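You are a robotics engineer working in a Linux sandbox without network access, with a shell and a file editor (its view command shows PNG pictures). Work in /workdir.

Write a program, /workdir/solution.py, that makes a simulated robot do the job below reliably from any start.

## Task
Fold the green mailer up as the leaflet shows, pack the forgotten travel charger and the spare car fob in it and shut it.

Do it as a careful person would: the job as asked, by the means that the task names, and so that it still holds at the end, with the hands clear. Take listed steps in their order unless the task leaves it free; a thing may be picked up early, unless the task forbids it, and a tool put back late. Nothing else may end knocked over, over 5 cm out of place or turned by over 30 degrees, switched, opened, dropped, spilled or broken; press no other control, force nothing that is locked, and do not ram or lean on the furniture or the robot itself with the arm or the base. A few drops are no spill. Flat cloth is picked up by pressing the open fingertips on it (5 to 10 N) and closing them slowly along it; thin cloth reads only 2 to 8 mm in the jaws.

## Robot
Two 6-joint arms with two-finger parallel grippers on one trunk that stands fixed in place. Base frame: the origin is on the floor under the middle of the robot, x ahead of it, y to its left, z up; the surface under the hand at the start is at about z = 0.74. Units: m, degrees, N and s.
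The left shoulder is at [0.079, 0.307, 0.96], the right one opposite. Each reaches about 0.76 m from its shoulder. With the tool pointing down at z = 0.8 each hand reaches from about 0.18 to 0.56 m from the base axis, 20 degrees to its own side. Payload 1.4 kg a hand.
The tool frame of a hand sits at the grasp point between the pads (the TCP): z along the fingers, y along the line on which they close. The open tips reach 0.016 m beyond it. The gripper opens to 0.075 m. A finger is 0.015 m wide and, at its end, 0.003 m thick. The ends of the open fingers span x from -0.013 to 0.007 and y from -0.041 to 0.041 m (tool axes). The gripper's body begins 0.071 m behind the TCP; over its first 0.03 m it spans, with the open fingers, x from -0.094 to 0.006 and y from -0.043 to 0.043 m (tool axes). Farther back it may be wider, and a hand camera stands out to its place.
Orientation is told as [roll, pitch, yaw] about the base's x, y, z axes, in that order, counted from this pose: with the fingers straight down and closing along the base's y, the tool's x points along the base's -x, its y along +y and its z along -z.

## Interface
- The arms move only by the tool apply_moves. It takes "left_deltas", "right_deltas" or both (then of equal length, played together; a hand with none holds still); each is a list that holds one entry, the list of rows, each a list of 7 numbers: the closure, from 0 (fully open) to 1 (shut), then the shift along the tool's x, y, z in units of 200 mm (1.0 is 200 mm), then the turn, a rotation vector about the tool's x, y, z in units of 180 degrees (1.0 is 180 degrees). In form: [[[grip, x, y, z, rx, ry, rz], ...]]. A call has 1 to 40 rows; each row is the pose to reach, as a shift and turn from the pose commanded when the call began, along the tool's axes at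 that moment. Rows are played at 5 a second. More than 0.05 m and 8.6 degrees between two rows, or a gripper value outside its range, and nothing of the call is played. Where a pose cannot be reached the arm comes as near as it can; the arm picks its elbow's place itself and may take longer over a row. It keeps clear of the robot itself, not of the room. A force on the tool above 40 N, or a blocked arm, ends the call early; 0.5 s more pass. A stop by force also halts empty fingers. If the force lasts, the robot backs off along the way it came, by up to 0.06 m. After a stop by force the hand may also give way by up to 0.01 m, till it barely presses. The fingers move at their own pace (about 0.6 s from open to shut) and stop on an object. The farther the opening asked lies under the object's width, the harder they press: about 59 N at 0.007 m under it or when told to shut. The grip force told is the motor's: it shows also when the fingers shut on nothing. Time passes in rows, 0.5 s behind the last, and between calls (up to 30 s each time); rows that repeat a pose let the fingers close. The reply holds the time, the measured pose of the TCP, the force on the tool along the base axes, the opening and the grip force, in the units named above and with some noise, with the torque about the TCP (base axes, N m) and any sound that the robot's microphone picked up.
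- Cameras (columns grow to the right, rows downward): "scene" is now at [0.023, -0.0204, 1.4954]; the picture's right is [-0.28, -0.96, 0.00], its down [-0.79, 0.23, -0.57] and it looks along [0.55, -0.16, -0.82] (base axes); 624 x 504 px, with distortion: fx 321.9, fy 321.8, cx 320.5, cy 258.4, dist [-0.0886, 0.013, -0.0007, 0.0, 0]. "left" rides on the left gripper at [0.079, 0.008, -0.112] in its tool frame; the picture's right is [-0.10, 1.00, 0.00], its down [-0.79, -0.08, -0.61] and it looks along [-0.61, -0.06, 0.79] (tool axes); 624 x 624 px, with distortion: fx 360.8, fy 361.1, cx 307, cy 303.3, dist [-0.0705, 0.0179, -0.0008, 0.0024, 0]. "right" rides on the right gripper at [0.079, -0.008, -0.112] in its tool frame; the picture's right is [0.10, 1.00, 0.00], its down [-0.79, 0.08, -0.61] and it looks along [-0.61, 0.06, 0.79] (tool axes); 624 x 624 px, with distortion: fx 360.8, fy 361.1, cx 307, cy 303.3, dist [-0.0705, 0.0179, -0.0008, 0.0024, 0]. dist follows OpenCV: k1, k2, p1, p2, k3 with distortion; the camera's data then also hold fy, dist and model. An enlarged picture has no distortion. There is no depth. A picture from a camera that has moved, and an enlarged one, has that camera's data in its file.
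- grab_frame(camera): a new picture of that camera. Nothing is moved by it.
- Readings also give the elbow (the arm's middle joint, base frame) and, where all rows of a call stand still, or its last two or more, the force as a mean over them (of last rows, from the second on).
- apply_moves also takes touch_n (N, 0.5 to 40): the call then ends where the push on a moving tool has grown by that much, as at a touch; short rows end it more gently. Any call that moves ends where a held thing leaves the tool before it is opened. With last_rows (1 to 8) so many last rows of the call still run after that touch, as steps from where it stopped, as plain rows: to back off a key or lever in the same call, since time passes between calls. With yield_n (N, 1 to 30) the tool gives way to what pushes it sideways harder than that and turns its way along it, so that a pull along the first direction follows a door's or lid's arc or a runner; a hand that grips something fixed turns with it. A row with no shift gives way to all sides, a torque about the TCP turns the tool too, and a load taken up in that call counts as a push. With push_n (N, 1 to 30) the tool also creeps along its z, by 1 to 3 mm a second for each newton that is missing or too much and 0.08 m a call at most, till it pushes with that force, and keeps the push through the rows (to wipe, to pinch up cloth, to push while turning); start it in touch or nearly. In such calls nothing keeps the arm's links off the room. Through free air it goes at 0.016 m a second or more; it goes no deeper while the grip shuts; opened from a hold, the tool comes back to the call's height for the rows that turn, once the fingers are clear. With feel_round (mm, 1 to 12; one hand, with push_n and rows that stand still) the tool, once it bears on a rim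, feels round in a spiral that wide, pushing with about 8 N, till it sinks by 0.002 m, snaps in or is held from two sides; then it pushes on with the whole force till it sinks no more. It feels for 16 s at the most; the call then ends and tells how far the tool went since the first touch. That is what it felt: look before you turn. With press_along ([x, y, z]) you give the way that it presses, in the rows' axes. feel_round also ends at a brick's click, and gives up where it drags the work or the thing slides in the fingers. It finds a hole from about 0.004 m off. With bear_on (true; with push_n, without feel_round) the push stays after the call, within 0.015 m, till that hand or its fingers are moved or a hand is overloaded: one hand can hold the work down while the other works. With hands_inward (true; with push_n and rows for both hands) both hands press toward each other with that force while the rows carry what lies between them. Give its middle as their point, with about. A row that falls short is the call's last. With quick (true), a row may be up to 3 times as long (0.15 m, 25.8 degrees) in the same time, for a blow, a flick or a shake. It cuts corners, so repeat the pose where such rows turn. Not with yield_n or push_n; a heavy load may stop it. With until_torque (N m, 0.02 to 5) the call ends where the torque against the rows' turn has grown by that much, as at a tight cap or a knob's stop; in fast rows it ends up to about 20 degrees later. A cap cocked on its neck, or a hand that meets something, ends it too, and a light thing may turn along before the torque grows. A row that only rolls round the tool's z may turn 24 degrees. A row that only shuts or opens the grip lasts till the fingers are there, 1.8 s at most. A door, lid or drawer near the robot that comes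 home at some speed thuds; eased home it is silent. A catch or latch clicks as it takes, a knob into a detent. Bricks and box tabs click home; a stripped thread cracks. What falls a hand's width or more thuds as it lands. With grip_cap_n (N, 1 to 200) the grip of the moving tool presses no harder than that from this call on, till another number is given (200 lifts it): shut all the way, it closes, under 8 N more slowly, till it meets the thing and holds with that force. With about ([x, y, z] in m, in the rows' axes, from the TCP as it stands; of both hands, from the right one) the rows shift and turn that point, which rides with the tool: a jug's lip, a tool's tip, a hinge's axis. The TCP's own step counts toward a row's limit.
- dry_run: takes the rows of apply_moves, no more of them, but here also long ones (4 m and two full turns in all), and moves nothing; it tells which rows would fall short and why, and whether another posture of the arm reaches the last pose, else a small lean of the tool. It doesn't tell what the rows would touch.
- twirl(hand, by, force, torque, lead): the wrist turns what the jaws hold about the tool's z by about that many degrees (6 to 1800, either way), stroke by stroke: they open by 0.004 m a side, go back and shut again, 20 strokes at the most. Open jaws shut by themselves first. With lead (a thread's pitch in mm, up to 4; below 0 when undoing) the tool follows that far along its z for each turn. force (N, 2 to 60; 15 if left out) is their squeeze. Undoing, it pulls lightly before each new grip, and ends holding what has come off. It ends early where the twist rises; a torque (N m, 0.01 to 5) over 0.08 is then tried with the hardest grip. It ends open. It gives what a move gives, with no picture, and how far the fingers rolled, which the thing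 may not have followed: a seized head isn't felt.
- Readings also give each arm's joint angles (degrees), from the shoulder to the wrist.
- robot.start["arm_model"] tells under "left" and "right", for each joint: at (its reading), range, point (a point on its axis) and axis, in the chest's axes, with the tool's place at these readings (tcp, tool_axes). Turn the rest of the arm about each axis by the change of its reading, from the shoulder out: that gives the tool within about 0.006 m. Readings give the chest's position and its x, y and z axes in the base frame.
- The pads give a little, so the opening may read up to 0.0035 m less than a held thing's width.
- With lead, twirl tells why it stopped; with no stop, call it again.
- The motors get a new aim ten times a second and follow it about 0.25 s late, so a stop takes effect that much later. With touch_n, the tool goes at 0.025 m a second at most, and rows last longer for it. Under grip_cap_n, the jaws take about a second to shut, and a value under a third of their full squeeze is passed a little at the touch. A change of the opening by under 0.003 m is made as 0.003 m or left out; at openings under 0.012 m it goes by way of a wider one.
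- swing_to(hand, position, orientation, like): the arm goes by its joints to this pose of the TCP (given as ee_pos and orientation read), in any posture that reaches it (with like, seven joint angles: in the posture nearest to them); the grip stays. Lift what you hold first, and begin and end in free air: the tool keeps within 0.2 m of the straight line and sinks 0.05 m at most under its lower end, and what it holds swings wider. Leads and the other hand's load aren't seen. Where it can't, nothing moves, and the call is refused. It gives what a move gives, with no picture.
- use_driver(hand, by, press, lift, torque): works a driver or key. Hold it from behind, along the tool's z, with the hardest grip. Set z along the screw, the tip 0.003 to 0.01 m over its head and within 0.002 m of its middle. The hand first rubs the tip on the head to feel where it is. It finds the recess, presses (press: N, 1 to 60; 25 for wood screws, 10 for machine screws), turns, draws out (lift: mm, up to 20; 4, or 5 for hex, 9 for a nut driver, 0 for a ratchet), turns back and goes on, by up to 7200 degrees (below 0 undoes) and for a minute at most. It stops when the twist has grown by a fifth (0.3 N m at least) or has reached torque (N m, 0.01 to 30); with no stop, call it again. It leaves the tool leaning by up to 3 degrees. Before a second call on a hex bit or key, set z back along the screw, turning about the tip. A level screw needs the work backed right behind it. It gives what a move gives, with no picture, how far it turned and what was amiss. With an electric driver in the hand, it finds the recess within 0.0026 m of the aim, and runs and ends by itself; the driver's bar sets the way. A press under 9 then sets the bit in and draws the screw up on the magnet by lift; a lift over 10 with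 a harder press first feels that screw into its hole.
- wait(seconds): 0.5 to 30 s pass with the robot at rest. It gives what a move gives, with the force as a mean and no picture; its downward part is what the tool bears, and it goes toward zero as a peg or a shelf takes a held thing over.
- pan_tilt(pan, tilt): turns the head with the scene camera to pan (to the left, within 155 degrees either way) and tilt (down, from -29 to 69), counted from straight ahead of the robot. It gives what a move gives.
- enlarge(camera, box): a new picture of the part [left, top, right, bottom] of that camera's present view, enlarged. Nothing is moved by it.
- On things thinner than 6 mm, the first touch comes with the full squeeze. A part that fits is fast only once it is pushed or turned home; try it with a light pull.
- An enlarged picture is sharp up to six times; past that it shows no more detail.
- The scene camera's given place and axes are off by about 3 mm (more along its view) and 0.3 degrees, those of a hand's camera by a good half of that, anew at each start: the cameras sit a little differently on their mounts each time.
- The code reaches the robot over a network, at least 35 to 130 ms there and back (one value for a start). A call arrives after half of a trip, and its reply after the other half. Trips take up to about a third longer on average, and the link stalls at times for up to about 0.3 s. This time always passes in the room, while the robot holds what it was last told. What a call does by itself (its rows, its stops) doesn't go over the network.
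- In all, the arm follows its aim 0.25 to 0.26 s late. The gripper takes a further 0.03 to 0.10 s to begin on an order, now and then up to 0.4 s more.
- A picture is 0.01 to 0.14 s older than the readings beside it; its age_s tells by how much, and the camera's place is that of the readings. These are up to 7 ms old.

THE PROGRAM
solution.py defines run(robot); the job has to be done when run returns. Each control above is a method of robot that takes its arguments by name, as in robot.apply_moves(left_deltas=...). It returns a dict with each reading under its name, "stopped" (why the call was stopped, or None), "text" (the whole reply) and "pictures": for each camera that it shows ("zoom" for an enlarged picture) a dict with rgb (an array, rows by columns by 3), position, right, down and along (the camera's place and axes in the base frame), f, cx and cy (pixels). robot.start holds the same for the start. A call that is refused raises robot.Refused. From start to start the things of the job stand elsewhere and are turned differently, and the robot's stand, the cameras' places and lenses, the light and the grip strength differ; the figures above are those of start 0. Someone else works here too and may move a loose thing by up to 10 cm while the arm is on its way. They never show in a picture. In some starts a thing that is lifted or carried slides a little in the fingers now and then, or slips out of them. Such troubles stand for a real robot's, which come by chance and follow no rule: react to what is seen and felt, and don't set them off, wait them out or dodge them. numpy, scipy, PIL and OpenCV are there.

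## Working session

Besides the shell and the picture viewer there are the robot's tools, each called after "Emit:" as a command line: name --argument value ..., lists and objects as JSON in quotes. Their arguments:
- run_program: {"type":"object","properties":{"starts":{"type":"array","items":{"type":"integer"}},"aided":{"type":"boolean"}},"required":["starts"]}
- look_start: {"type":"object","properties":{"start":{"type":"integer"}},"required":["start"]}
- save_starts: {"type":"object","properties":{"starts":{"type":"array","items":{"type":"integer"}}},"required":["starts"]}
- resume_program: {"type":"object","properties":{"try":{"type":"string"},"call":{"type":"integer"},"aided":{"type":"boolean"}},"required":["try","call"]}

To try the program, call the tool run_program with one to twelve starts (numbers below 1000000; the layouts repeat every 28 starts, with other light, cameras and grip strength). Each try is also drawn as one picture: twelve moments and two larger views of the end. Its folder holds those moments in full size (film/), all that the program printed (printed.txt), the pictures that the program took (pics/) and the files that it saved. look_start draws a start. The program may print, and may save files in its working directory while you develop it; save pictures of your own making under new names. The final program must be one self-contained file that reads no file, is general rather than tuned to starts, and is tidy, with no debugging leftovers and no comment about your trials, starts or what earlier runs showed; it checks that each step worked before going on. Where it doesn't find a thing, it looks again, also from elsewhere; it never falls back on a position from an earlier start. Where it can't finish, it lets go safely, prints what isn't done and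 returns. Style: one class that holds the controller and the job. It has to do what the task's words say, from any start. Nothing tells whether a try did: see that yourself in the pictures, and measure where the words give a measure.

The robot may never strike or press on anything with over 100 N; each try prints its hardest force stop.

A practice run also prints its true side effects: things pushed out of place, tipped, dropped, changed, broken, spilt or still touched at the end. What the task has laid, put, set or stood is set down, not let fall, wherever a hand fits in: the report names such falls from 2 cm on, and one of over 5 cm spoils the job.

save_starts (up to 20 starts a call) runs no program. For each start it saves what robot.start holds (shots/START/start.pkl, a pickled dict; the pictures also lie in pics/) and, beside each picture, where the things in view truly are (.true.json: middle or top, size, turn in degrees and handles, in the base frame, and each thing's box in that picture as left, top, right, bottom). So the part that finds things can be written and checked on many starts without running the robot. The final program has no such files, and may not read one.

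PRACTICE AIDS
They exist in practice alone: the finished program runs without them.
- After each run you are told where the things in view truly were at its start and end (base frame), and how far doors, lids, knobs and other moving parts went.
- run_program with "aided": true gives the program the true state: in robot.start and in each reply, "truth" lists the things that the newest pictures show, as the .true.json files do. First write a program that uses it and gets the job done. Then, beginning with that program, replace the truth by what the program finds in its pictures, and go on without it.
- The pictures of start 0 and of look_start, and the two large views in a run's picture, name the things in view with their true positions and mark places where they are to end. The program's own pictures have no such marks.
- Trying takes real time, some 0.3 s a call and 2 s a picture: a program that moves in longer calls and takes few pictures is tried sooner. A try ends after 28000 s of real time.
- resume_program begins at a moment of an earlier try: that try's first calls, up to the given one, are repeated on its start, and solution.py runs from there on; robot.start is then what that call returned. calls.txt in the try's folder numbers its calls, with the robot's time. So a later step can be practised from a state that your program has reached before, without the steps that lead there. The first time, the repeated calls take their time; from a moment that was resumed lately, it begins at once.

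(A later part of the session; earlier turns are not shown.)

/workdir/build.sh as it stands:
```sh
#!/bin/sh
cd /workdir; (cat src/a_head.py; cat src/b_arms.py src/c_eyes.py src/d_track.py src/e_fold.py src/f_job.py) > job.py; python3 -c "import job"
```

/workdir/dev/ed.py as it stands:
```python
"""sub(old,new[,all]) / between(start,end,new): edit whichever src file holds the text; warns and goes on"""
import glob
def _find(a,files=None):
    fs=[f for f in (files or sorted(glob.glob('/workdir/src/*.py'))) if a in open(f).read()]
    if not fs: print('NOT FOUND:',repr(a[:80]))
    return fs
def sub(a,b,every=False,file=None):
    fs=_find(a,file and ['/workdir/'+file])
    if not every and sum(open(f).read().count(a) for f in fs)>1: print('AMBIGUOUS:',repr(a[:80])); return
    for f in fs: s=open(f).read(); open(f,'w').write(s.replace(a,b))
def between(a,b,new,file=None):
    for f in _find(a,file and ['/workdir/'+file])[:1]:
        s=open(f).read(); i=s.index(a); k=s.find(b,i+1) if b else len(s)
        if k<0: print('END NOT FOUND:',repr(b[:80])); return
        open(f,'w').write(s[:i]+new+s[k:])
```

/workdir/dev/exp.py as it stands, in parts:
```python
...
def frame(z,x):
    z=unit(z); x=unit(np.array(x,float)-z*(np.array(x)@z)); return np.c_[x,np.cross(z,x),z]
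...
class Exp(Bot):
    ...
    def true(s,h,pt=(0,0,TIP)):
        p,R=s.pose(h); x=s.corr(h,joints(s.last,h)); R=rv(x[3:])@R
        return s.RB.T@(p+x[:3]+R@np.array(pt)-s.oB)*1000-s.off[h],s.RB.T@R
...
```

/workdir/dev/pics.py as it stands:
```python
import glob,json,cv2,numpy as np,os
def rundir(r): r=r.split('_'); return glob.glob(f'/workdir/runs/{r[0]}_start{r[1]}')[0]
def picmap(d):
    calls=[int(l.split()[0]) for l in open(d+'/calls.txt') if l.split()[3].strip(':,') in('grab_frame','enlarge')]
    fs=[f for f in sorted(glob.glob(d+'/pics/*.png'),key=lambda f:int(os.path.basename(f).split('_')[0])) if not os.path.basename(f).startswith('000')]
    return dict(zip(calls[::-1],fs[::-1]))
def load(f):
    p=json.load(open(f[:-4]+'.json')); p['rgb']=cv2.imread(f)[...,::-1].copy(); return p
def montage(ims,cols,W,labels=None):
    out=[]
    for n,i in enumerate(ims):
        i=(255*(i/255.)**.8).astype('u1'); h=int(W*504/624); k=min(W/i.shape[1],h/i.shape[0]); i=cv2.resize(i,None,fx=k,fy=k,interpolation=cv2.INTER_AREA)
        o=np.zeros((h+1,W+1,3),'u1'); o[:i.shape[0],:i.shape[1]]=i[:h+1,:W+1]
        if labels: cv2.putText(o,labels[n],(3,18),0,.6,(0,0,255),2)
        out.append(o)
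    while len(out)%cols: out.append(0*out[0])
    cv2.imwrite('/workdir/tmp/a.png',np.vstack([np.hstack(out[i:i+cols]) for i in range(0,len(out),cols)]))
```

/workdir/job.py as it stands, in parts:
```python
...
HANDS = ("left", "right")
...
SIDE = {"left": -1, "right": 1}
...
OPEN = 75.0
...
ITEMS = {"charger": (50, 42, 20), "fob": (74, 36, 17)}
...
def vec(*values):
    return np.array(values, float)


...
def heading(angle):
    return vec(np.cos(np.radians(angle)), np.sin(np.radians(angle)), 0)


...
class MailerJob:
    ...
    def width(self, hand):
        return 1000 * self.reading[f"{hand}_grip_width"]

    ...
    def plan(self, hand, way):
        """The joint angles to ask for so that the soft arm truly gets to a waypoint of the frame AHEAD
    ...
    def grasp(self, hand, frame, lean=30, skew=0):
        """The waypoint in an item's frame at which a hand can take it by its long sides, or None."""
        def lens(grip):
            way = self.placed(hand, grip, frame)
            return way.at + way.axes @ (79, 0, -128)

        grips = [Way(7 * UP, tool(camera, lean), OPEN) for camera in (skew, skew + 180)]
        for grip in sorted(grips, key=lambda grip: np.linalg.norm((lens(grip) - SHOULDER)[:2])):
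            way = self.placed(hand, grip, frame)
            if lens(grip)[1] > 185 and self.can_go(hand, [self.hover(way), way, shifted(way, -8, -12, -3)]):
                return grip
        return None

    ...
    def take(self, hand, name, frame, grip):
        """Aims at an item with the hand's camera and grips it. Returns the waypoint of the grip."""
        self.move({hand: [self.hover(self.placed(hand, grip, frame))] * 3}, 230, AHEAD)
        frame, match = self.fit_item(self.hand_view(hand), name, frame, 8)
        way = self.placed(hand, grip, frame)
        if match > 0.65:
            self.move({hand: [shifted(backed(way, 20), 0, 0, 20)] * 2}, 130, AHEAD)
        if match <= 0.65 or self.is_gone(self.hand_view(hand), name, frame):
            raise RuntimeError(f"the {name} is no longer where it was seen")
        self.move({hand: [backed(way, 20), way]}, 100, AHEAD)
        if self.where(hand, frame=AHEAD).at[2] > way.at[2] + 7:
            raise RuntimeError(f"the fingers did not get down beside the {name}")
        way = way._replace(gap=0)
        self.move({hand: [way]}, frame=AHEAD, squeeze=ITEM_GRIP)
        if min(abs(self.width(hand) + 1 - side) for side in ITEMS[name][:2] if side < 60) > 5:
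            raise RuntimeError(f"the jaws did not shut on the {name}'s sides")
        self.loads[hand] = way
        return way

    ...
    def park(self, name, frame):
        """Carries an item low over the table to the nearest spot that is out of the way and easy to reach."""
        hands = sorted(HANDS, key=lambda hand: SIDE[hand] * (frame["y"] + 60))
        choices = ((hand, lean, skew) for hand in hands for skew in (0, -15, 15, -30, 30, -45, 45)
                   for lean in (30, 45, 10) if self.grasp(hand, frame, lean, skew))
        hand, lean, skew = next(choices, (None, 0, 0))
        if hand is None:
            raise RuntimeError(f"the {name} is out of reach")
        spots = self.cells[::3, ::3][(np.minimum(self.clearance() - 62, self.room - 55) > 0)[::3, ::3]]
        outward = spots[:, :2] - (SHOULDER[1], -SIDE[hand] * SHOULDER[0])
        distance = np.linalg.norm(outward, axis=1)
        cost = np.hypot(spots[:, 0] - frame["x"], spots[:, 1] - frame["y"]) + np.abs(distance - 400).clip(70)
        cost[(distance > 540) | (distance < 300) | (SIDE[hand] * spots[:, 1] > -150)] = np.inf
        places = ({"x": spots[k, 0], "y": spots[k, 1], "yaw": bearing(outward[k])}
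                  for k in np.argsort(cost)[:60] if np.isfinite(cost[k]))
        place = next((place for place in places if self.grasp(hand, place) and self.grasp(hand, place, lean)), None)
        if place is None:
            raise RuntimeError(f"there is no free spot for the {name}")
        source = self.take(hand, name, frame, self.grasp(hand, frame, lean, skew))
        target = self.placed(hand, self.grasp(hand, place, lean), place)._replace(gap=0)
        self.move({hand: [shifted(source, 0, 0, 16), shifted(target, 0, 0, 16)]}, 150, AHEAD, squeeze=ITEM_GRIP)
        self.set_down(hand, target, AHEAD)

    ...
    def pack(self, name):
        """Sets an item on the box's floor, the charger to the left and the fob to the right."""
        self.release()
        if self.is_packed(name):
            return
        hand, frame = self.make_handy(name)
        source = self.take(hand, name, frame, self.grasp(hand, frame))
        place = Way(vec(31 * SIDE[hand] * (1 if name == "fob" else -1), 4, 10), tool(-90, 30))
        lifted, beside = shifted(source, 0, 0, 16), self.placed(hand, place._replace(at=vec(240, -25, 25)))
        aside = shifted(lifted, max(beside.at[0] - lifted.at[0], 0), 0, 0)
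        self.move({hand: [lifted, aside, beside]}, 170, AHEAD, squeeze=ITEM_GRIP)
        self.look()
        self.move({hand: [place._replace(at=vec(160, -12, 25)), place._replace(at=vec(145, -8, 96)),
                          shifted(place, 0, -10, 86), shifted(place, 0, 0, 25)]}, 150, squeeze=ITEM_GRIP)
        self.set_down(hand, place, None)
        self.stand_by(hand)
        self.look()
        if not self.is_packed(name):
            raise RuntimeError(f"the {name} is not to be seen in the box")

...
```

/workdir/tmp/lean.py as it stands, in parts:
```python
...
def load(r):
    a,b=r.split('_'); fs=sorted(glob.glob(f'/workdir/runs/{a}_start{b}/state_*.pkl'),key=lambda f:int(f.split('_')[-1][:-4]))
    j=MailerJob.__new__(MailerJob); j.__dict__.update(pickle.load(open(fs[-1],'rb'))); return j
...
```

View /workdir/runs/066_start2017/film.png

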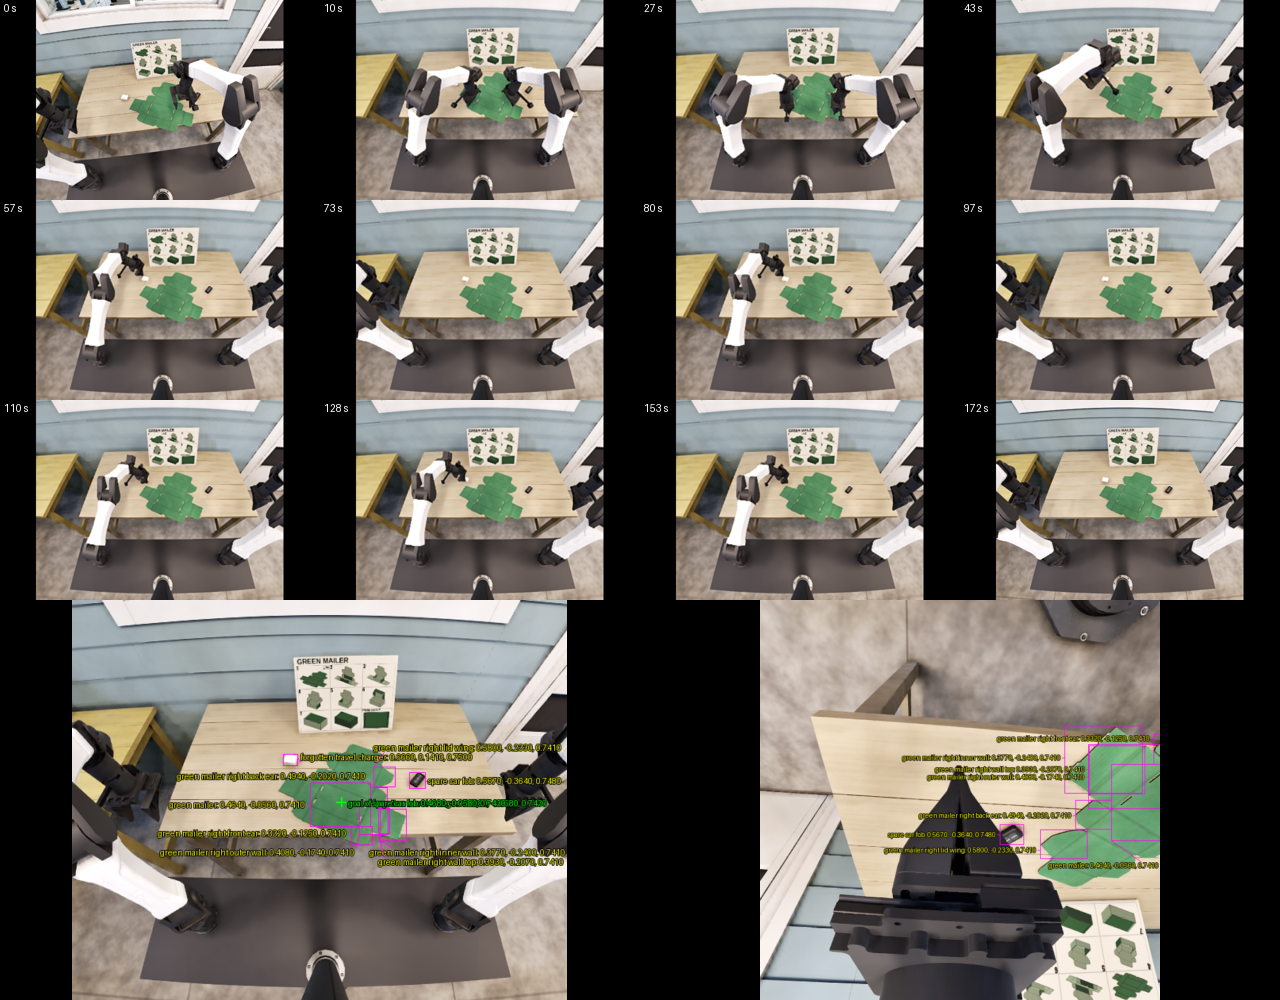

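```bash
cd /workdir; cat > tmp/j1.py <<'X'
import sys; sys.path[:0]=['/workdir','/workdir/dev','/workdir/tmp']
from pics import *
d='runs/066_start2017/pics/'
fs=['045_left','049_left','072_zoom','080_left','083_left','111_zoom','119_left','122_left','150_zoom','158_left','161_left','188_zoom']
montage([cv2.imread(d+f+'.png') for f in fs],6,330,fs)
X
python3 tmp/j1.py; cat mkdev.sh; cat dev/wrap.py; cat src/b_arms*
```

```text
#!/bin/sh
cd /workdir; ./build.sh && (cat job.py dev/wrap.py $2; echo "OPTIONS=dict($1)") > solution.py; python3 -c "import solution"


# ---------------- dev wrapper
import pickle,time,glob,traceback
np.set_printoptions(precision=1,suppress=True,linewidth=220)
TN={'front wall':'front','back wall':'back','lid':'lid','tuck flap':'tuck'}
for _h in HANDS: TN.update({f'{_h} front ear':f'{_h} front ear',f'{_h} back ear':f'{_h} back ear',f'{_h} lid wing':f'{_h} wing',f'{_h} outer wall':f'{_h} outer',f'{_h} wall top':f'{_h} rim',f'{_h} inner wall':f'{_h} inner'})
def short(n): return ''.join(w[0] for w in n.split()).upper()
class Done(BaseException): pass
class Dev(MailerJob):
    def __init__(s,robot,resume=None,until=None):
        s.f=open('log.txt','w',buffering=1); s.n=0; s.t0=time.time(); s.truth={}; s.items={}; s.meta=[]; s.until=until; s.skip=None; s.shown={}
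        if resume:
            ds=[pickle.load(open(f,'rb')) for r in resume.split() for f in glob.glob(f'/workdir/runs/{r}*/state_*.pkl')]
            key=lambda d:abs(d['reading']['t']-robot.start['t'])+sum(100*np.abs(np.subtract(d['reading'][h+'_ee_pos'],robot.start[h+'_ee_pos'])).sum() for h in HANDS)
            d=min(ds,key=key); print('resume mismatch %.2f'%key(d),file=s.f); s.skip=d.pop('what'); s.__dict__.update(d); s.robot=robot; s.rolled=d.get('rolled',set()); s.held=s.held and Hold(*s.held[:2],Way(*s.held[2]),s.held[3])
        else: MailerJob.__init__(s,robot)
        s.note(robot.start)
    def say(s,*a): print(f"[{s.n} t{s.reading['t']:.0f}]",*a,file=s.f)
    def note(s,r):
        for t in r.get('truth') or []:
            if t['name']=='green mailer': s.truth.update(x=1000*t['centre'][0],y=1000*t['centre'][1],yaw=t['yaw'],tilt=t['tilt'])
            elif t['name'][13:] in TN: s.truth[TN[t['name'][13:]]]=t['now']
            elif t['name'].split()[-1] in ITEMS: s.items[t['name'].split()[-1]]=vec(1000*t['centre'][0],1000*t['centre'][1],t['yaw'],1000*t['centre'][2]-740)
    def call(s,name,**kw):
        s.n+=1; r=MailerJob.call(s,name,**kw); s.note(r)
        for x in r.get('text','').split('\n'):
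            if any(w in x for w in('of reach','short','heard','stopped')): s.say('  !!',x[:200])
        return r
    def changes(s):
        o=''
        for k,v in s.truth.items():
            if abs(v-s.shown.get(k,0))>=1.5: o+=f' {short(k) if k in CREASES else k}{v:.0f}'; s.shown[k]=v
        for k,v in s.items.items():
            if np.abs(wrap(v-s.shown.get(k,v))).max()>=2: o+=f' {k}{np.round(v).astype(int).tolist()}'; s.shown[k]=v
            s.shown.setdefault(k,v)
        return o
    def move(s,paths,speed=180,frame=None,**k):
        try: MailerJob.move(s,paths,speed,frame,**k)
        finally:
            o=''
            for h,p in paths.items():
                w=s.where(h,p[-1].point,frame); i=lambda v:str(np.round(v).astype(int).tolist()).replace(' ','')
                o+=f" {h[0]}{i(p[-1].at)} e{i(w.at-p[-1].at)} F{i(s.reading[h+'_ft_force'])}"+(f' w{s.width(h):.1f}' if abs(s.width(h)-p[-1].gap)>1.5 else '')
            s.say(o,'|',s.changes())
    def report(s,tag):
        m,t=s.mailer,s.truth
        o=' '.join(f"{k}{m[k]:.0f}({wrap(m[k]-t.get(k,m[k])):+.1f})" for k in('x','y','yaw'))
        s.say(tag,o,' '.join(f"{short(k)}{m[k]:.0f}({m[k]-t.get(k,m[k]):+.0f})" for k in CREASES if k not in s.fixed and (abs(m[k])>3 or abs(t.get(k,0))>3)))
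    def look(s,ranges=None):
        before=dict(s.mailer); t=time.process_time()
        try: MailerJob.look(s,ranges)
        finally: s.meta.append(dict(n=s.n,before=before,ranges=ranges,fixed=set(s.fixed),truth=dict(s.truth),after=dict(s.mailer),wood=dict(s.wood))); s.report(f'LOOK({time.process_time()-t:.1f}s)')
    def relocate(s): MailerJob.relocate(s); s.report('RELOCATE')
    def read_table(s,v): MailerJob.read_table(s,v); s.say('table',s.front_edge,s.back_limit)
    def fit_item(s,v,n,*a):
        f,q=MailerJob.fit_item(s,v,n,*a); p=vec(*f.values()); d=p-s.items.get(n,np.r_[p,0])[:3]; d[2]=(d[2]+90)%180-90; s.say('item',n,p,'err',d,f'{q:.2f}'); return f,q
    def sight_blank(s,h):
        k=len(s.sightings[h]); MailerJob.sight_blank(s,h)
        if len(s.sightings[h])==k: s.say('no sighting',h)
    def fit_errors(s,h):
        m=MailerJob.fit_errors(s,h); s.last_fit=getattr(s,'last_fit',{}); s.last_fit[h]=(s.errors[h].copy(),m); return m
    def calibrate(s,p):
        try: MailerJob.calibrate(s,p)
        finally:
            for h,(e,m) in getattr(s,'last_fit',{}).items(): s.say('cal',h,e,'misfit',m)
    def feel_table(s,h,w):
        z=s.errors[h][8]; MailerJob.feel_table(s,h,w); s.say('  table dz %.1f'%(s.errors[h][8]-z))
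    def look_from_side(s,h): MailerJob.look_from_side(s,h); s.report('SIDE')
    def is_gone(s,*a): r=MailerJob.is_gone(s,*a); s.say('gone?',r); return r
    def is_packed(s,n): r=MailerJob.is_packed(s,n); s.say('packed?',n,r,s.items.get(n)); return r
    def survey(s):
        if not s.skip: MailerJob.survey(s)
    def withdraw(s): s.say('WITHDRAW'); traceback.print_exc(limit=-3,file=s.f) if __import__('sys').exc_info()[0] else 0; MailerJob.withdraw(s)
    def attempt(s,step):
        if s.skip and step.what!=s.skip: return
        s.skip=None
        d=dict({k:v for k,v in s.__dict__.items() if k not in('robot','f','t0','meta','until','skip')},what=step.what)
        if s.held: d['held']=(*s.held[:2],tuple(s.held.way),s.held.frame)
        try: pickle.dump(d,open(f'state_{s.n}.pkl','wb'))
        except Exception as e: s.say('no state',e)
        s.say(f'=== {step.what} (wall {time.time()-s.t0:.0f})')
        if s.until and step.what.startswith(s.until): raise Done
        MailerJob.attempt(s,step)
def run(robot):
    j=Dev(robot,**OPTIONS)
    try: j.run()
    except Done: pass
    except Exception: traceback.print_exc(file=j.f); print('DEV CRASH')
    finally: pickle.dump(j.meta,open('meta.pkl','wb')); j.say('END',j.truth,j.items,'wall %.0f'%(time.time()-j.t0))
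class MailerJob:
    """The two-arm controller, the eyes and the steps of the job."""

    def __init__(self, robot):
        self.robot = robot
        self.reading = robot.start
        self.arms = {hand: self.arm_model(robot.start, hand) for hand in HANDS}
        self.command = {hand: (*self.read_pose(hand), OPEN) for hand in HANDS}
        self.posture = {hand: self.arms[hand]["at"] for hand in HANDS}
        self.errors = {hand: np.zeros(15) for hand in HANDS}  # joints, stand, camera shift and turn
        self.sightings = {hand: [] for hand in HANDS}
        self.held = None  # the Hold by which one hand keeps the mailer in place for the other
        self.loads = {}  # hand -> the waypoint at which it took the item that it carries
        self.clicks = 0
        self.wood = {}
        self.marks = self.edge_marks()
        grid = np.meshgrid(np.arange(100, 900, 4.0), np.arange(-720, 720, 4.0), indexing="ij")
        self.cells = np.dstack([*grid, np.full_like(grid[0], TABLE)])
        self.overview = self.room = self.front_edge = self.back_limit = None
        self.mailer = self.goal = self.lid_hand = None
        self.rolled = set()  # the sides whose inner wall has been rolled in
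        self.fixed = set()  # the creases that are out of sight and no longer move

    # ------------------------------------------------------------------ arms

    def call(self, name, **arguments):
        try:
            reply = getattr(self.robot, name)(**arguments)
        except self.robot.Refused as refusal:
            raise RuntimeError(f"{name} was refused: {refusal}") from None
        if "left_ee_pos" in reply:
            self.reading = reply
        for line in reply.get("text", "").splitlines():
            if line.startswith("heard"):
                self.clicks += line.count("click")
        return reply

    @staticmethod
    def arm_model(start, hand):
        model = start["arm_model"][hand]
        chest_axes, chest = np.array(start["chest axes"]), vec(*start["chest position"])
        limits = np.array(model["range"], float)[JOINTS]
        limits[2, 1] -= 7  # a fully folded elbow brings the forearm onto the upper arm
        return {
            "at": np.array(model["at"])[JOINTS],
            "limits": limits,
            "points": 1000 * (np.array(model["point"])[JOINTS] @ chest_axes + chest),
            "axes": unit(np.array(model["axis"])[JOINTS] @ chest_axes),
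            "tcp": 1000 * (model["tcp"] @ chest_axes + chest),
            "tool": Rotation.from_matrix((model["tool_axes"] @ chest_axes).T).as_matrix(),
        }

    def forward(self, hand, joints):
        """The TCP, the tool's axes and the Jacobian (per radian) at these joint angles."""
        arm = self.arms[hand]
        turn, shift, points, axes = np.eye(3), np.zeros(3), [], []
        for point, axis, change in zip(arm["points"], arm["axes"], joints - arm["at"]):
            points.append(turn @ point + shift)
            axes.append(turn @ axis)
            step = spin(axis, change)
            shift, turn = shift + turn @ (point - step @ point), turn @ step
        tcp = turn @ arm["tcp"] + shift
        return tcp, turn @ arm["tool"], np.hstack([np.cross(axes, tcp - np.array(points)), axes]).T

    def inverse(self, hand, tcp, axes):
        """Joint angles for a pose, and how many degrees they keep from their limits (below 0: out of reach)."""
        weights = vec(1, 1, 1, 200, 200, 200)
        limits = self.arms[hand]["limits"]
        for joints in (self.posture[hand], vec(0, 30, 85, 40, 90, 0)):
            for _ in range(40):
                reached, reached_axes, jacobian = self.forward(hand, joints)
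                miss = weights * np.r_[tcp - reached, np.radians(turn_of(axes @ reached_axes.T))]
                if np.linalg.norm(miss) < 0.02:
                    break
                jacobian = weights[:, None] * jacobian
                step = np.degrees(np.linalg.solve(jacobian.T @ jacobian + 10 * np.eye(6), jacobian.T @ miss))
                joints = joints + step * min(1, 20 / np.abs(step).max())
            margin = min((joints - limits[:, 0]).min(), (limits[:, 1] - joints).min())
            if np.linalg.norm(miss) < 1 and margin > -10:
                return joints, margin
        return joints, -99

    def read_pose(self, hand):
        axes = Rotation.from_euler("xyz", self.reading[f"{hand}_orientation"], degrees=True).as_matrix()
        return 1000 * vec(*self.reading[f"{hand}_ee_pos"]), axes * (-1, 1, -1)

    def read_joints(self, hand):
        return self.inverse(hand, *self.read_pose(hand))[0]

    def width(self, hand):
        return 1000 * self.reading[f"{hand}_grip_width"]

    def site(self):
        """The mailer's frame, turned by quarter turns so that v points away from the robot."""
        return dict(self.mailer, yaw=(self.mailer["yaw"] + 45) % 90 - 135)

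    def placed(self, hand, way, frame=None):
        """A waypoint of a frame (the site's if none is given), told in the frame AHEAD."""
        frame = frame or self.site()
        turn = spin(UP, SIDE[hand] * wrap(frame["yaw"] + 90))
        return way._replace(at=turn @ way.at + (-SIDE[hand] * frame["y"], frame["x"], 0),
                            axes=turn @ way.axes, force=turn @ way.force)

    def plan(self, hand, way):
        """The joint angles to ask for so that the soft arm truly gets to a waypoint of the frame AHEAD
        and pushes as told there, and their margin to the limits."""
        way, to_base = mirrored(way) if hand == "left" else way, spin(UP, -90)
        axes, force = to_base @ way.axes, to_base @ way.force
        lever, errors = axes @ way.point, self.errors[hand]
        joints, margin = self.inverse(hand, to_base @ way.at + TABLE * UP - lever - errors[6:9], axes)
        torques = self.forward(hand, joints)[2].T @ np.r_[force, np.cross(lever, force)]
        joints = joints - errors[:6] + np.degrees(torques / STIFFNESS)
        limits = self.arms[hand]["limits"]
        return joints, margin if margin == -99 else min((joints - limits[:, 0]).min(),
                                                        (limits[:, 1] - joints).min())

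    def joints_for(self, hand, way):
        """The joint angles for a waypoint of the frame AHEAD. At the end of its reach the hand leans a little."""
        axis = unit(np.cross(SHOULDER - way.at, way.axes[:, 2]))
        for lean in (0, 4, -4, 8, -8, 12, -12, 16):
            joints, margin = self.plan(hand, way._replace(axes=spin(axis, lean) @ way.axes))
            if margin > 1:
                return joints
        raise RuntimeError(f"the {hand} hand cannot reach a place on its path")

    def where(self, hand, point=(0, 0, TIP), frame=None):
        """The waypoint at which the hand truly is."""
        errors, to_ahead = self.errors[hand], spin(UP, 90)
        tcp, axes, _ = self.forward(hand, self.read_joints(hand) + errors[:6])
        point = vec(*point) * (1, SIDE[hand], 1)
        way = Way(to_ahead @ (tcp + errors[6:9] + axes @ point - TABLE * UP), to_ahead @ axes,
                  self.command[hand][2], point)
        way = mirrored(way) if hand == "left" else way
        origin = self.placed(hand, Way(np.zeros(3), np.eye(3)), frame)
        return way._replace(at=(way.at - origin.at) @ origin.axes, axes=origin.axes.T @ way.axes)

    def move(self, paths, speed=180, frame=None, **manner):
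        """Runs the hands' paths together, waypoint for waypoint."""
        goals = {}
        for hand, path in paths.items():
            goals[hand] = []
            for way in path + path[-1:] * (max(map(len, paths.values())) - len(path)):
                joints = self.posture[hand] = self.joints_for(hand, self.placed(hand, way, frame))
                goals[hand].append((*self.forward(hand, joints)[:2], way.gap))
        self.play(goals, speed, **manner)

    def rows_through(self, goals, speed, glide):
        """Cuts the way through commanded poses (TCP, axes, gap) into rows. The jaws go to each pose's gap
        at once, or on the way there with `glide`."""
        rows = {hand: [self.command[hand]] for hand in goals}
        for leg in zip(*goals.values()):
            starts = [rows[hand][-1] for hand in goals]
            turns = [turn_of(start[1].T @ goal[1]) for start, goal in zip(starts, leg)]
            count = int(np.ceil(max(1, *(np.linalg.norm(turn) / min(8, speed / 10) for turn in turns),
                                    *(5 * np.linalg.norm(goal[0] - start[0]) / speed
                                      for start, goal in zip(starts, leg)))))
            for hand, start, goal, turn in zip(goals, starts, leg, turns):
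                rows[hand] += [(start[0] + share * (goal[0] - start[0]), start[1] @ spin(turn, share),
                                start[2] + (share if glide else 1) * (goal[2] - start[2]))
                               for share in np.arange(1, count + 1) / count]
        return {hand: rows[hand][1:] for hand in goals}

    def deltas(self, rows, count):
        """The first rows of each hand in the form that the robot takes."""
        arguments = {}
        for hand in rows:
            origin, axes, _ = self.command[hand]
            arguments[f"{hand}_deltas"] = [[
                np.r_[np.clip(1 - gap / OPEN, 0, 1), (tcp - origin) @ axes / 200,
                      turn_of(axes.T @ turn) / 180].tolist() for tcp, turn, gap in rows[hand][:count]]]
        return arguments

    def play(self, goals, speed, squeeze=FULL_GRIP, glide=False, partly=False):
        """Moves through commanded poses as far as they are in reach; with `partly` that is enough. Card that
        was caught between the fingers and comes free stops a call, but not the move."""
        rows, freed = self.rows_through(goals, speed, glide), 0
        while any(rows.values()):
            short = re.findall(r"fall short: rows? (\d+)", self.call("dry_run", **self.deltas(rows, 40))["text"])
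            count = min(map(int, short), default=41) - 1
            stop = count and self.call("apply_moves", grip_cap_n=squeeze, **self.deltas(rows, count))["stopped"]
            if stop:
                row = int(re.search(r"row (\d+)|$", stop)[1] or count) - 1
                self.command.update({hand: (*self.read_pose(hand), rows[hand][row][2]) for hand in rows})
                freed += 1
                if "left the tool" not in stop or self.loads or freed > 3:
                    raise RuntimeError(f"a move was cut short: {stop}")
                rows = self.rows_through({hand: rows[hand][row:] for hand in rows}, speed, glide)
                continue
            if count:
                self.command.update({hand: rows[hand][:count][-1] for hand in rows})
                rows = {hand: rows[hand][count:] for hand in rows}
            if short:
                if partly:
                    return
                raise RuntimeError("a pose on the way is out of reach")

    def wait(self, seconds):
        self.call("wait", seconds=seconds)

    def feel_table(self, hand, way):
        """Takes the height at which a fingertip bears on the table as that waypoint's true height."""
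        self.errors[hand][8] -= np.clip(self.where(hand, way.point).at[2] - way.at[2], -6, 6)

    def stand_by(self, *hands, camera=0):
        """Brings hands that are in free air beside the mailer, out of the camera's way."""
        way = Way(vec(270, 375, 175), tool(camera, 30 + camera / 4.5))
        self.move({hand: [way] for hand in hands or HANDS}, 230, AHEAD)

    def rest(self):
        """Brings both hands from free air to the sides, so that the whole table is in view."""
        self.move(dict.fromkeys(HANDS, [REST]), 230, AHEAD)

    def settle(self, hand):
        """Swings a hand to its rest, which also makes the commanded pose known exactly."""
        joints = self.posture[hand] = self.plan(hand, REST)[0]
        tcp, axes, _ = self.forward(hand, joints)
        orientation = Rotation.from_matrix(axes * (-1, 1, -1)).as_euler("xyz", degrees=True)
        self.call("swing_to", hand=hand, position=(tcp / 1000).tolist(), orientation=orientation.tolist(),
                  like=np.insert(joints, 2, 0).tolist())
        self.command[hand] = (tcp, axes, self.command[hand][2])

    def put_back(self, hand):
        """Sets an item that is still in the hand down where it was taken."""
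        source, here = self.loads[hand], self.where(hand, frame=AHEAD)
        if self.width(hand) > 25:
            rise = 100 - here.at[2] if here.at[2] > 40 or here.at[0] < 120 else 0
            try:
                path = [shifted(here, 0, 0, rise), shifted(source, 0, 0, 16 + rise)]
                self.move({hand: path}, 150, AHEAD, squeeze=ITEM_GRIP)
                self.set_down(hand, source, AHEAD)
            except RuntimeError as trouble:
                print(f"while putting an item back, {trouble}")
        self.loads.pop(hand, None)

    def retreat(self, hand):
        """Takes the load off a hand, opens it, and draws it back along its fingers, up and aside."""
        def go(*poses):
            try:
                self.play({hand: poses}, 150, squeeze=LIGHT_GRIP, partly=True)
            except RuntimeError as trouble:
                print(f"while drawing back, {trouble}")
            return self.command[hand][0]

        (tcp, axes), gap = self.read_pose(hand), self.command[hand][2]
        go((tcp, axes, gap), (tcp, axes, gap))
        if gap < self.width(hand) - 1:
            gap = min(OPEN, self.width(hand) + 25)
        go(*[(tcp, axes, gap)] * 3)
        if abs(tcp[1]) < 250 or tcp[2] < TABLE + 160:
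            x, y, z = go((tcp - 70 * axes[:, 2], axes, gap))
            x, y, z = go((vec(min(x, 430), y, max(z, TABLE + (275 if abs(y) < 190 else 130))), axes, gap))
            go((vec(max(x, 350), -SIDE[hand] * max(280, -SIDE[hand] * y), z), axes, gap))

    def withdraw(self):
        """Lets go and takes both hands, from wherever they are, back to their rest; a holding hand goes last."""
        hands = (OTHER[self.held.hand], self.held.hand) if self.held else HANDS
        self.held = None
        for hand in hands:
            if hand in self.loads:
                self.put_back(hand)
            self.retreat(hand)
            self.settle(hand)

    # ------------------------------------------------------------------ calibration

    def true_camera(self, hand, errors, joints, mount):
        """Place and axes (as rows) of a hand's camera, given its nominal mount in the tool's frame."""
        tcp, axes, _ = self.forward(hand, joints + errors[:6])
        return (tcp + errors[6:9] + axes @ (mount[0] + errors[9:12]),
                mount[1] @ (axes @ spin(errors[12:])).T)

    def hand_view(self, hand):
        """A picture of a hand's camera with the place that it truly has, as far as that is known."""
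        picture = self.call("grab_frame", camera=hand)["pictures"][hand]
        tcp, axes = self.read_pose(hand)
        joints = self.read_joints(hand)
        mount = ((1000 * vec(*picture["position"]) - tcp) @ axes,
                 np.array([picture["right"], picture["down"], picture["along"]]) @ axes)
        place, rows = self.true_camera(hand, self.errors[hand], joints, mount)
        picture = dict(picture, position=place / 1000, right=rows[0], down=rows[1], along=rows[2])
        return dict(self.take_view(hand, picture), joints=joints, mount=mount)

    def sight_blank(self, hand):
        """Works out from the flat mailer where a hand's camera is, and notes that."""
        view = self.hand_view(hand)
        state = {**self.mailer, **dict.fromkeys(CAMERA_SHIFT + CAMERA_TURN, 0.0)}
        if len(self.sightings[hand]) < 3:
            state = self.scan(view, state, {**dict.fromkeys(CAMERA_TURN, (-10, 10)),
                                            **dict.fromkeys(CAMERA_SHIFT, (-25, 25))})
        spread = {**dict.fromkeys(CAMERA_SHIFT, 20), **dict.fromkeys(CAMERA_TURN, 6)}
        for _ in range(2):
            state, covariance, support = self.refine(view, state, spread)
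        if sum(support.values()) > 60:
            seen = self.adjusted(view, state)
            noise = covariance + np.diag(np.repeat([1.2, 0.3], 3) ** 2)
            self.sightings[hand].append((view["joints"], view["mount"], seen["place"], seen["axes"],
                                         np.linalg.inv(np.linalg.cholesky(noise))))

    def fit_errors(self, hand):
        """Fits the arm's errors to all sightings. Returns each sighting's misfit in units of its noise."""
        spread = np.repeat([2.5, 3.0, 6.0, 1.5, 0.2], 3)

        def misses(scaled):
            parts = []
            for joints, mount, place, axes, weight in self.sightings[hand]:
                model_place, model_axes = self.true_camera(hand, scaled * spread, joints, mount)
                parts.append(weight @ np.r_[place - model_place, turn_of(axes.T @ model_axes)])
            return np.concatenate(parts + [scaled])

        fit = least_squares(misses, self.errors[hand] / spread, loss="soft_l1", f_scale=2)
        self.errors[hand] = fit.x * spread
        return np.sqrt(np.mean(fit.fun[:-15].reshape(-1, 6) ** 2, axis=1))

    def calibrate(self, poses):
        """Shows the flat mailer to both hand cameras from these poses and learns the arms' errors."""
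        frame = dict(AHEAD, y=np.clip(self.mailer["y"], -90, 50))
        before, known = self.mailer, ({hand: self.sightings[hand][:] for hand in HANDS}, dict(self.errors))
        for u, v, z, *attitude in poses:
            self.move(dict.fromkeys(HANDS, [Way(vec(u, v, z), tool(*attitude))] * 3), 230, frame)
            for hand in HANDS:
                self.sight_blank(hand)
                if self.sightings[hand]:
                    self.fit_errors(hand)
        self.stand_by(camera=-90)
        self.look()
        if any(np.greater(self.apart(before), (4, 1.5))):
            self.sightings, self.errors = known
            raise RuntimeError("the mailer has been moved")
        for hand in HANDS:
            if self.sightings[hand]:
                misfit = self.fit_errors(hand)
                self.sightings[hand] = [s for s, m in zip(self.sightings[hand], misfit) if m < 2.5]
            if len(self.sightings[hand]) < 4:
                raise RuntimeError(f"the {hand} hand's camera did not make out the mailer")
            self.fit_errors(hand)
```

View /workdir/tmp/a.png

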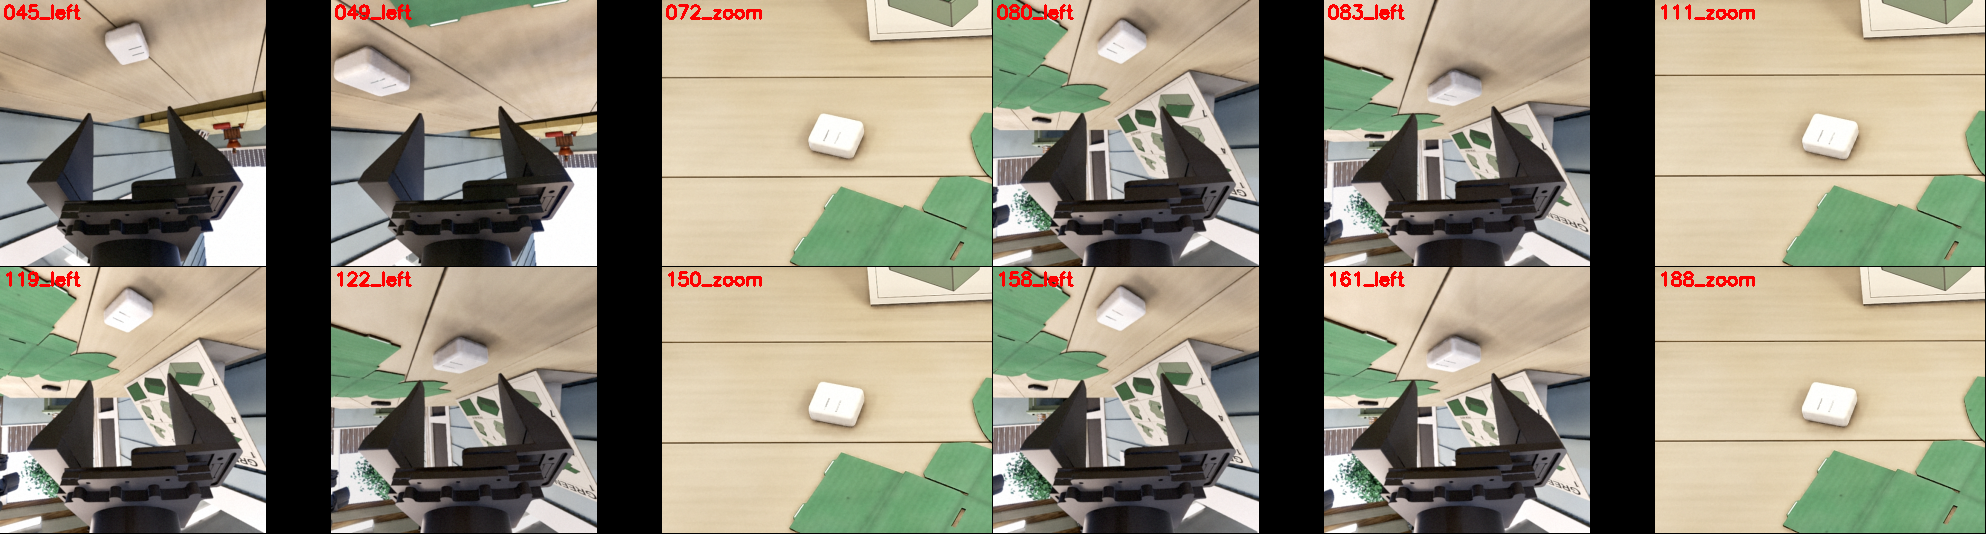

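```bash
cd /workdir; grep -n "^ITEMS" job.py; PYTHONPATH=dev python3 - <<'X'
from ed import *
sub('''        choices = ((hand, lean, skew) for hand in hands for skew in (0, -15, 15, -30, 30, -45, 45)
                   for lean in (30, 45, 10) if self.grasp(hand, frame, lean, skew))
''','''        turns = (0, 90) if ITEMS[name][0] < OPEN - 20 else (0,)
        skews = [turn + skew for skew in (0, -15, 15, -30, 30, -45, 45) for turn in turns]
        choices = ((hand, lean, skew) for hand in hands for skew in skews for lean in (30, 45, 10)
                   if self.grasp(hand, frame, lean, skew))
''')
sub('''        if min(abs(self.width(hand) + 1 - side) for side in ITEMS[name][:2] if side < 60) > 5:
            raise RuntimeError(f"the jaws did not shut on the {name}'s sides")
''','''        if not ITEMS[name][1] - 6 < self.width(hand) < OPEN - 6:
            raise RuntimeError(f"the jaws did not shut on the {name}")
''')
sub('''        source = self.take(hand, name, frame, self.grasp(hand, frame))
''','''        source = self.take(hand, name, frame, self.grasp(hand, frame))
        if self.width(hand) > ITEMS[name][1] + 4:
            raise RuntimeError(f"the {name} sits askew in the jaws")
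''')
sub('''at which a hand can take it by its long sides, or None."""''','''at which a hand can take it, or None.
        Without skew the jaws shut on its long sides."""''')
X
./build.sh; cat > tmp/r1.py <<'X'
import sys; sys.path[:0]=['/workdir','/workdir/dev']
from job import *
import pickle,json,multiprocessing as mp,collections
class Rb:
    def __init__(s,d): s.start=pickle.load(open(d+'/start.pkl','rb'))
class J(MailerJob):
    def can_go(s,hand,path): return min(s.plan(hand,w)[1] for w in path)>=5
def one(k):
    import glob
    d=[f'shots/{n}' for n in range(k,400,28) if glob.glob(f'shots/{n}')]
    T={}
    for x in d:
        for f in glob.glob(x+'/pics/*.true.json'): T.update({t['name'].split()[-1]:t for t in json.load(open(f))['things']})
    j=J(Rb(d[0])); rng=np.random.default_rng(k); out=[]
    for name in ITEMS:
        if name not in T: continue
        t=T[name]
        for i in range(12):
            p=1000*vec(*t['centre'])+rng.uniform(50,100)*heading(30*i); frame=dict(x=p[0],y=p[1],yaw=t['yaw']+rng.uniform(-15,15))
            if p[0]<270 or abs(p[1])>600: continue
            hands = sorted(HANDS, key=lambda hand: SIDE[hand] * (frame["y"] + 60))
            turns = (0, 90) if ITEMS[name][0] < OPEN - 20 else (0,)
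            skews = [turn + skew for skew in (0, -15, 15, -30, 30, -45, 45) for turn in turns]
            c=next(((skew) for hand in hands for skew in skews for lean in (30,45,10) if j.grasp(hand,frame,lean,skew)),None)
            out.append((name,c,k,np.round(list(frame.values())).tolist()))
    return out
if __name__=='__main__':
    R=sum(mp.Pool(2).map(one,range(28)),[])
    for n in ITEMS: print(n,collections.Counter(r[1] for r in R if r[0]==n),[r[2:] for r in R if r[0]==n and r[1] is None])
X
OMP_NUM_THREADS=1 timeout 550 python3 tmp/r1.py
```

```text
33:ITEMS = {"charger": (50, 42, 20), "fob": (74, 36, 17)}
charger Counter({0: 302, 90: 20, None: 2, 75: 2, 45: 1}) [(17, [730.0, 25.0, 17.0]), (17, [706.0, -14.0, 26.0])]
fob Counter({0: 284, 15: 12, -15: 10, -30: 6, 30: 5, None: 3, 45: 2}) [(24, [755.0, -349.0, -85.0]), (24, [718.0, -457.0, -81.0]), (24, [763.0, -440.0, -63.0])]
```

```bash
cd /workdir; cp solution.py tmp/fallback_066.py; ./mkdev.sh "until='turn the flat'"
```

```text
(no output)
```

Emit:
run_program --starts '[2017]' --aided true

```text
start 2017: the program ran to its end; ended at 374 s after 592 calls; force stops 0; side effects: none; picture: runs/067_start2017/film.png
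truly, at the start (base frame, m): green mailer middle [0.464, -0.056, 0.741], turned -115.0 degrees; forgotten travel charger middle [0.629, 0.214, 0.75], turned 74.0 degrees; green mailer inside top [0.468, -0.058, 0.743], turned -115.0 degrees; spare car fob middle [0.567, -0.364, 0.748], turned -41.0 degrees; green mailer right front ear middle [0.332, -0.125, 0.741], turned to -0.0 degrees (shut 90.0, open 0.0); green mailer right outer wall middle [0.408, -0.174, 0.741], turned to -0.0 degrees (shut 90.0, open 0.0); green mailer right wall top middle [0.393, -0.207, 0.741], turned to 0.0 degrees (shut 90.0, open 0.0); green mailer right inner wall middle [0.377, -0.24, 0.741], turned to 0.0 degrees (shut 90.0, open 0.0); green mailer right back ear middle [0.494, -0.202, 0.741], turned to 0.0 degrees (shut 90.0, open 0.0); green mailer front wall middle [0.382, -0.017, 0.741], turned to 0.0 degrees (shut 90.0, open 0.0); green mailer back wall middle [0.547, -0.096, 0.741], turned to -0.0 degrees (shut 90.0, open 0.0); green mailer right lid wing middle [0.58, -0.233, 0.741], turned to 0.0 degrees (shut 90.0, open 0.0); green mailer left front ear middle [0.434, 0.089, 0.741], turned to -0.0 degrees (shut 90.0, open 0.0); green mailer lid middle [0.627, -0.134, 0.741], turned to -0.0 degrees (shut 90.0, open 0.0); green mailer left outer wall middle [0.52, 0.061, 0.741], turned to -0.0 degrees (shut 90.0, open 0.0); green mailer left back ear middle [0.596, 0.012, 0.741], turned to 0.0 degrees (shut 90.0, open 0.0)
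truly, at the end (base frame, m): green mailer middle [0.464, -0.056, 0.741], turned -115.0 degrees; forgotten travel charger middle [0.581, 0.268, 0.75], turned 86.0 degrees; green mailer inside top [0.468, -0.058, 0.743], turned -115.0 degrees; spare car fob middle [0.567, -0.364, 0.748], turned -41.0 degrees; green mailer right inner wall middle [0.377, -0.24, 0.741], turned to 0.0 degrees (shut 90.0, open 0.0); green mailer right wall top middle [0.393, -0.207, 0.741], turned to 0.0 degrees (shut 90.0, open 0.0); green mailer right outer wall middle [0.408, -0.174, 0.741], turned to -0.0 degrees (shut 90.0, open 0.0); green mailer right back ear middle [0.494, -0.202, 0.741], turned to 0.0 degrees (shut 90.0, open 0.0); green mailer right front ear middle [0.332, -0.125, 0.741], turned to -0.0 degrees (shut 90.0, open 0.0); green mailer right lid wing middle [0.58, -0.233, 0.741], turned to 0.0 degrees (shut 90.0, open 0.0)
truly, parts that move: green mailer right front ear turns from 90 (shut) to 0 (open) degrees: -0 at the start, -0 to -0 on the way, -0 at the end; green mailer right outer wall turns from 90 (shut) to 0 (open) degrees: -0 at the start, -0 to -0 on the way, -0 at the end; green mailer right wall top turns from 90 (shut) to 0 (open) degrees: 0 at the start, 0 to 0 on the way, 0 at the end; green mailer right inner wall turns from 90 (shut) to 0 (open) degrees: 0 at the start, 0 to 0 on the way, 0 at the end; green mailer right back ear turns from 90 (shut) to 0 (open) degrees: 0 at the start, 0 to 0 on the way, 0 at the end; green mailer front wall turns from 90 (shut) to 0 (open) degrees: 0 at the start, 0 to 0 on the way, 0 at the end; green mailer back wall turns from 90 (shut) to 0 (open) degrees: -0 at the start, -0 to -0 on the way, -0 at the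 end; green mailer right lid wing turns from 90 (shut) to 0 (open) degrees: 0 at the start, 0 to 0 on the way, 0 at the end
clear the charger out of the way: the charger does not stay out of the way
clear the charger out of the way: the charger does not stay out of the way
clear the charger out of the way: the charger does not stay out of the way
clear the charger out of the way: the charger does not stay out of the way
clear the charger out of the way: the charger does not stay out of the way
clear the charger out of the way: the charger does not stay out of the way
Not done: clear the charger out of the way and all after it (it did not work in several tries).
```

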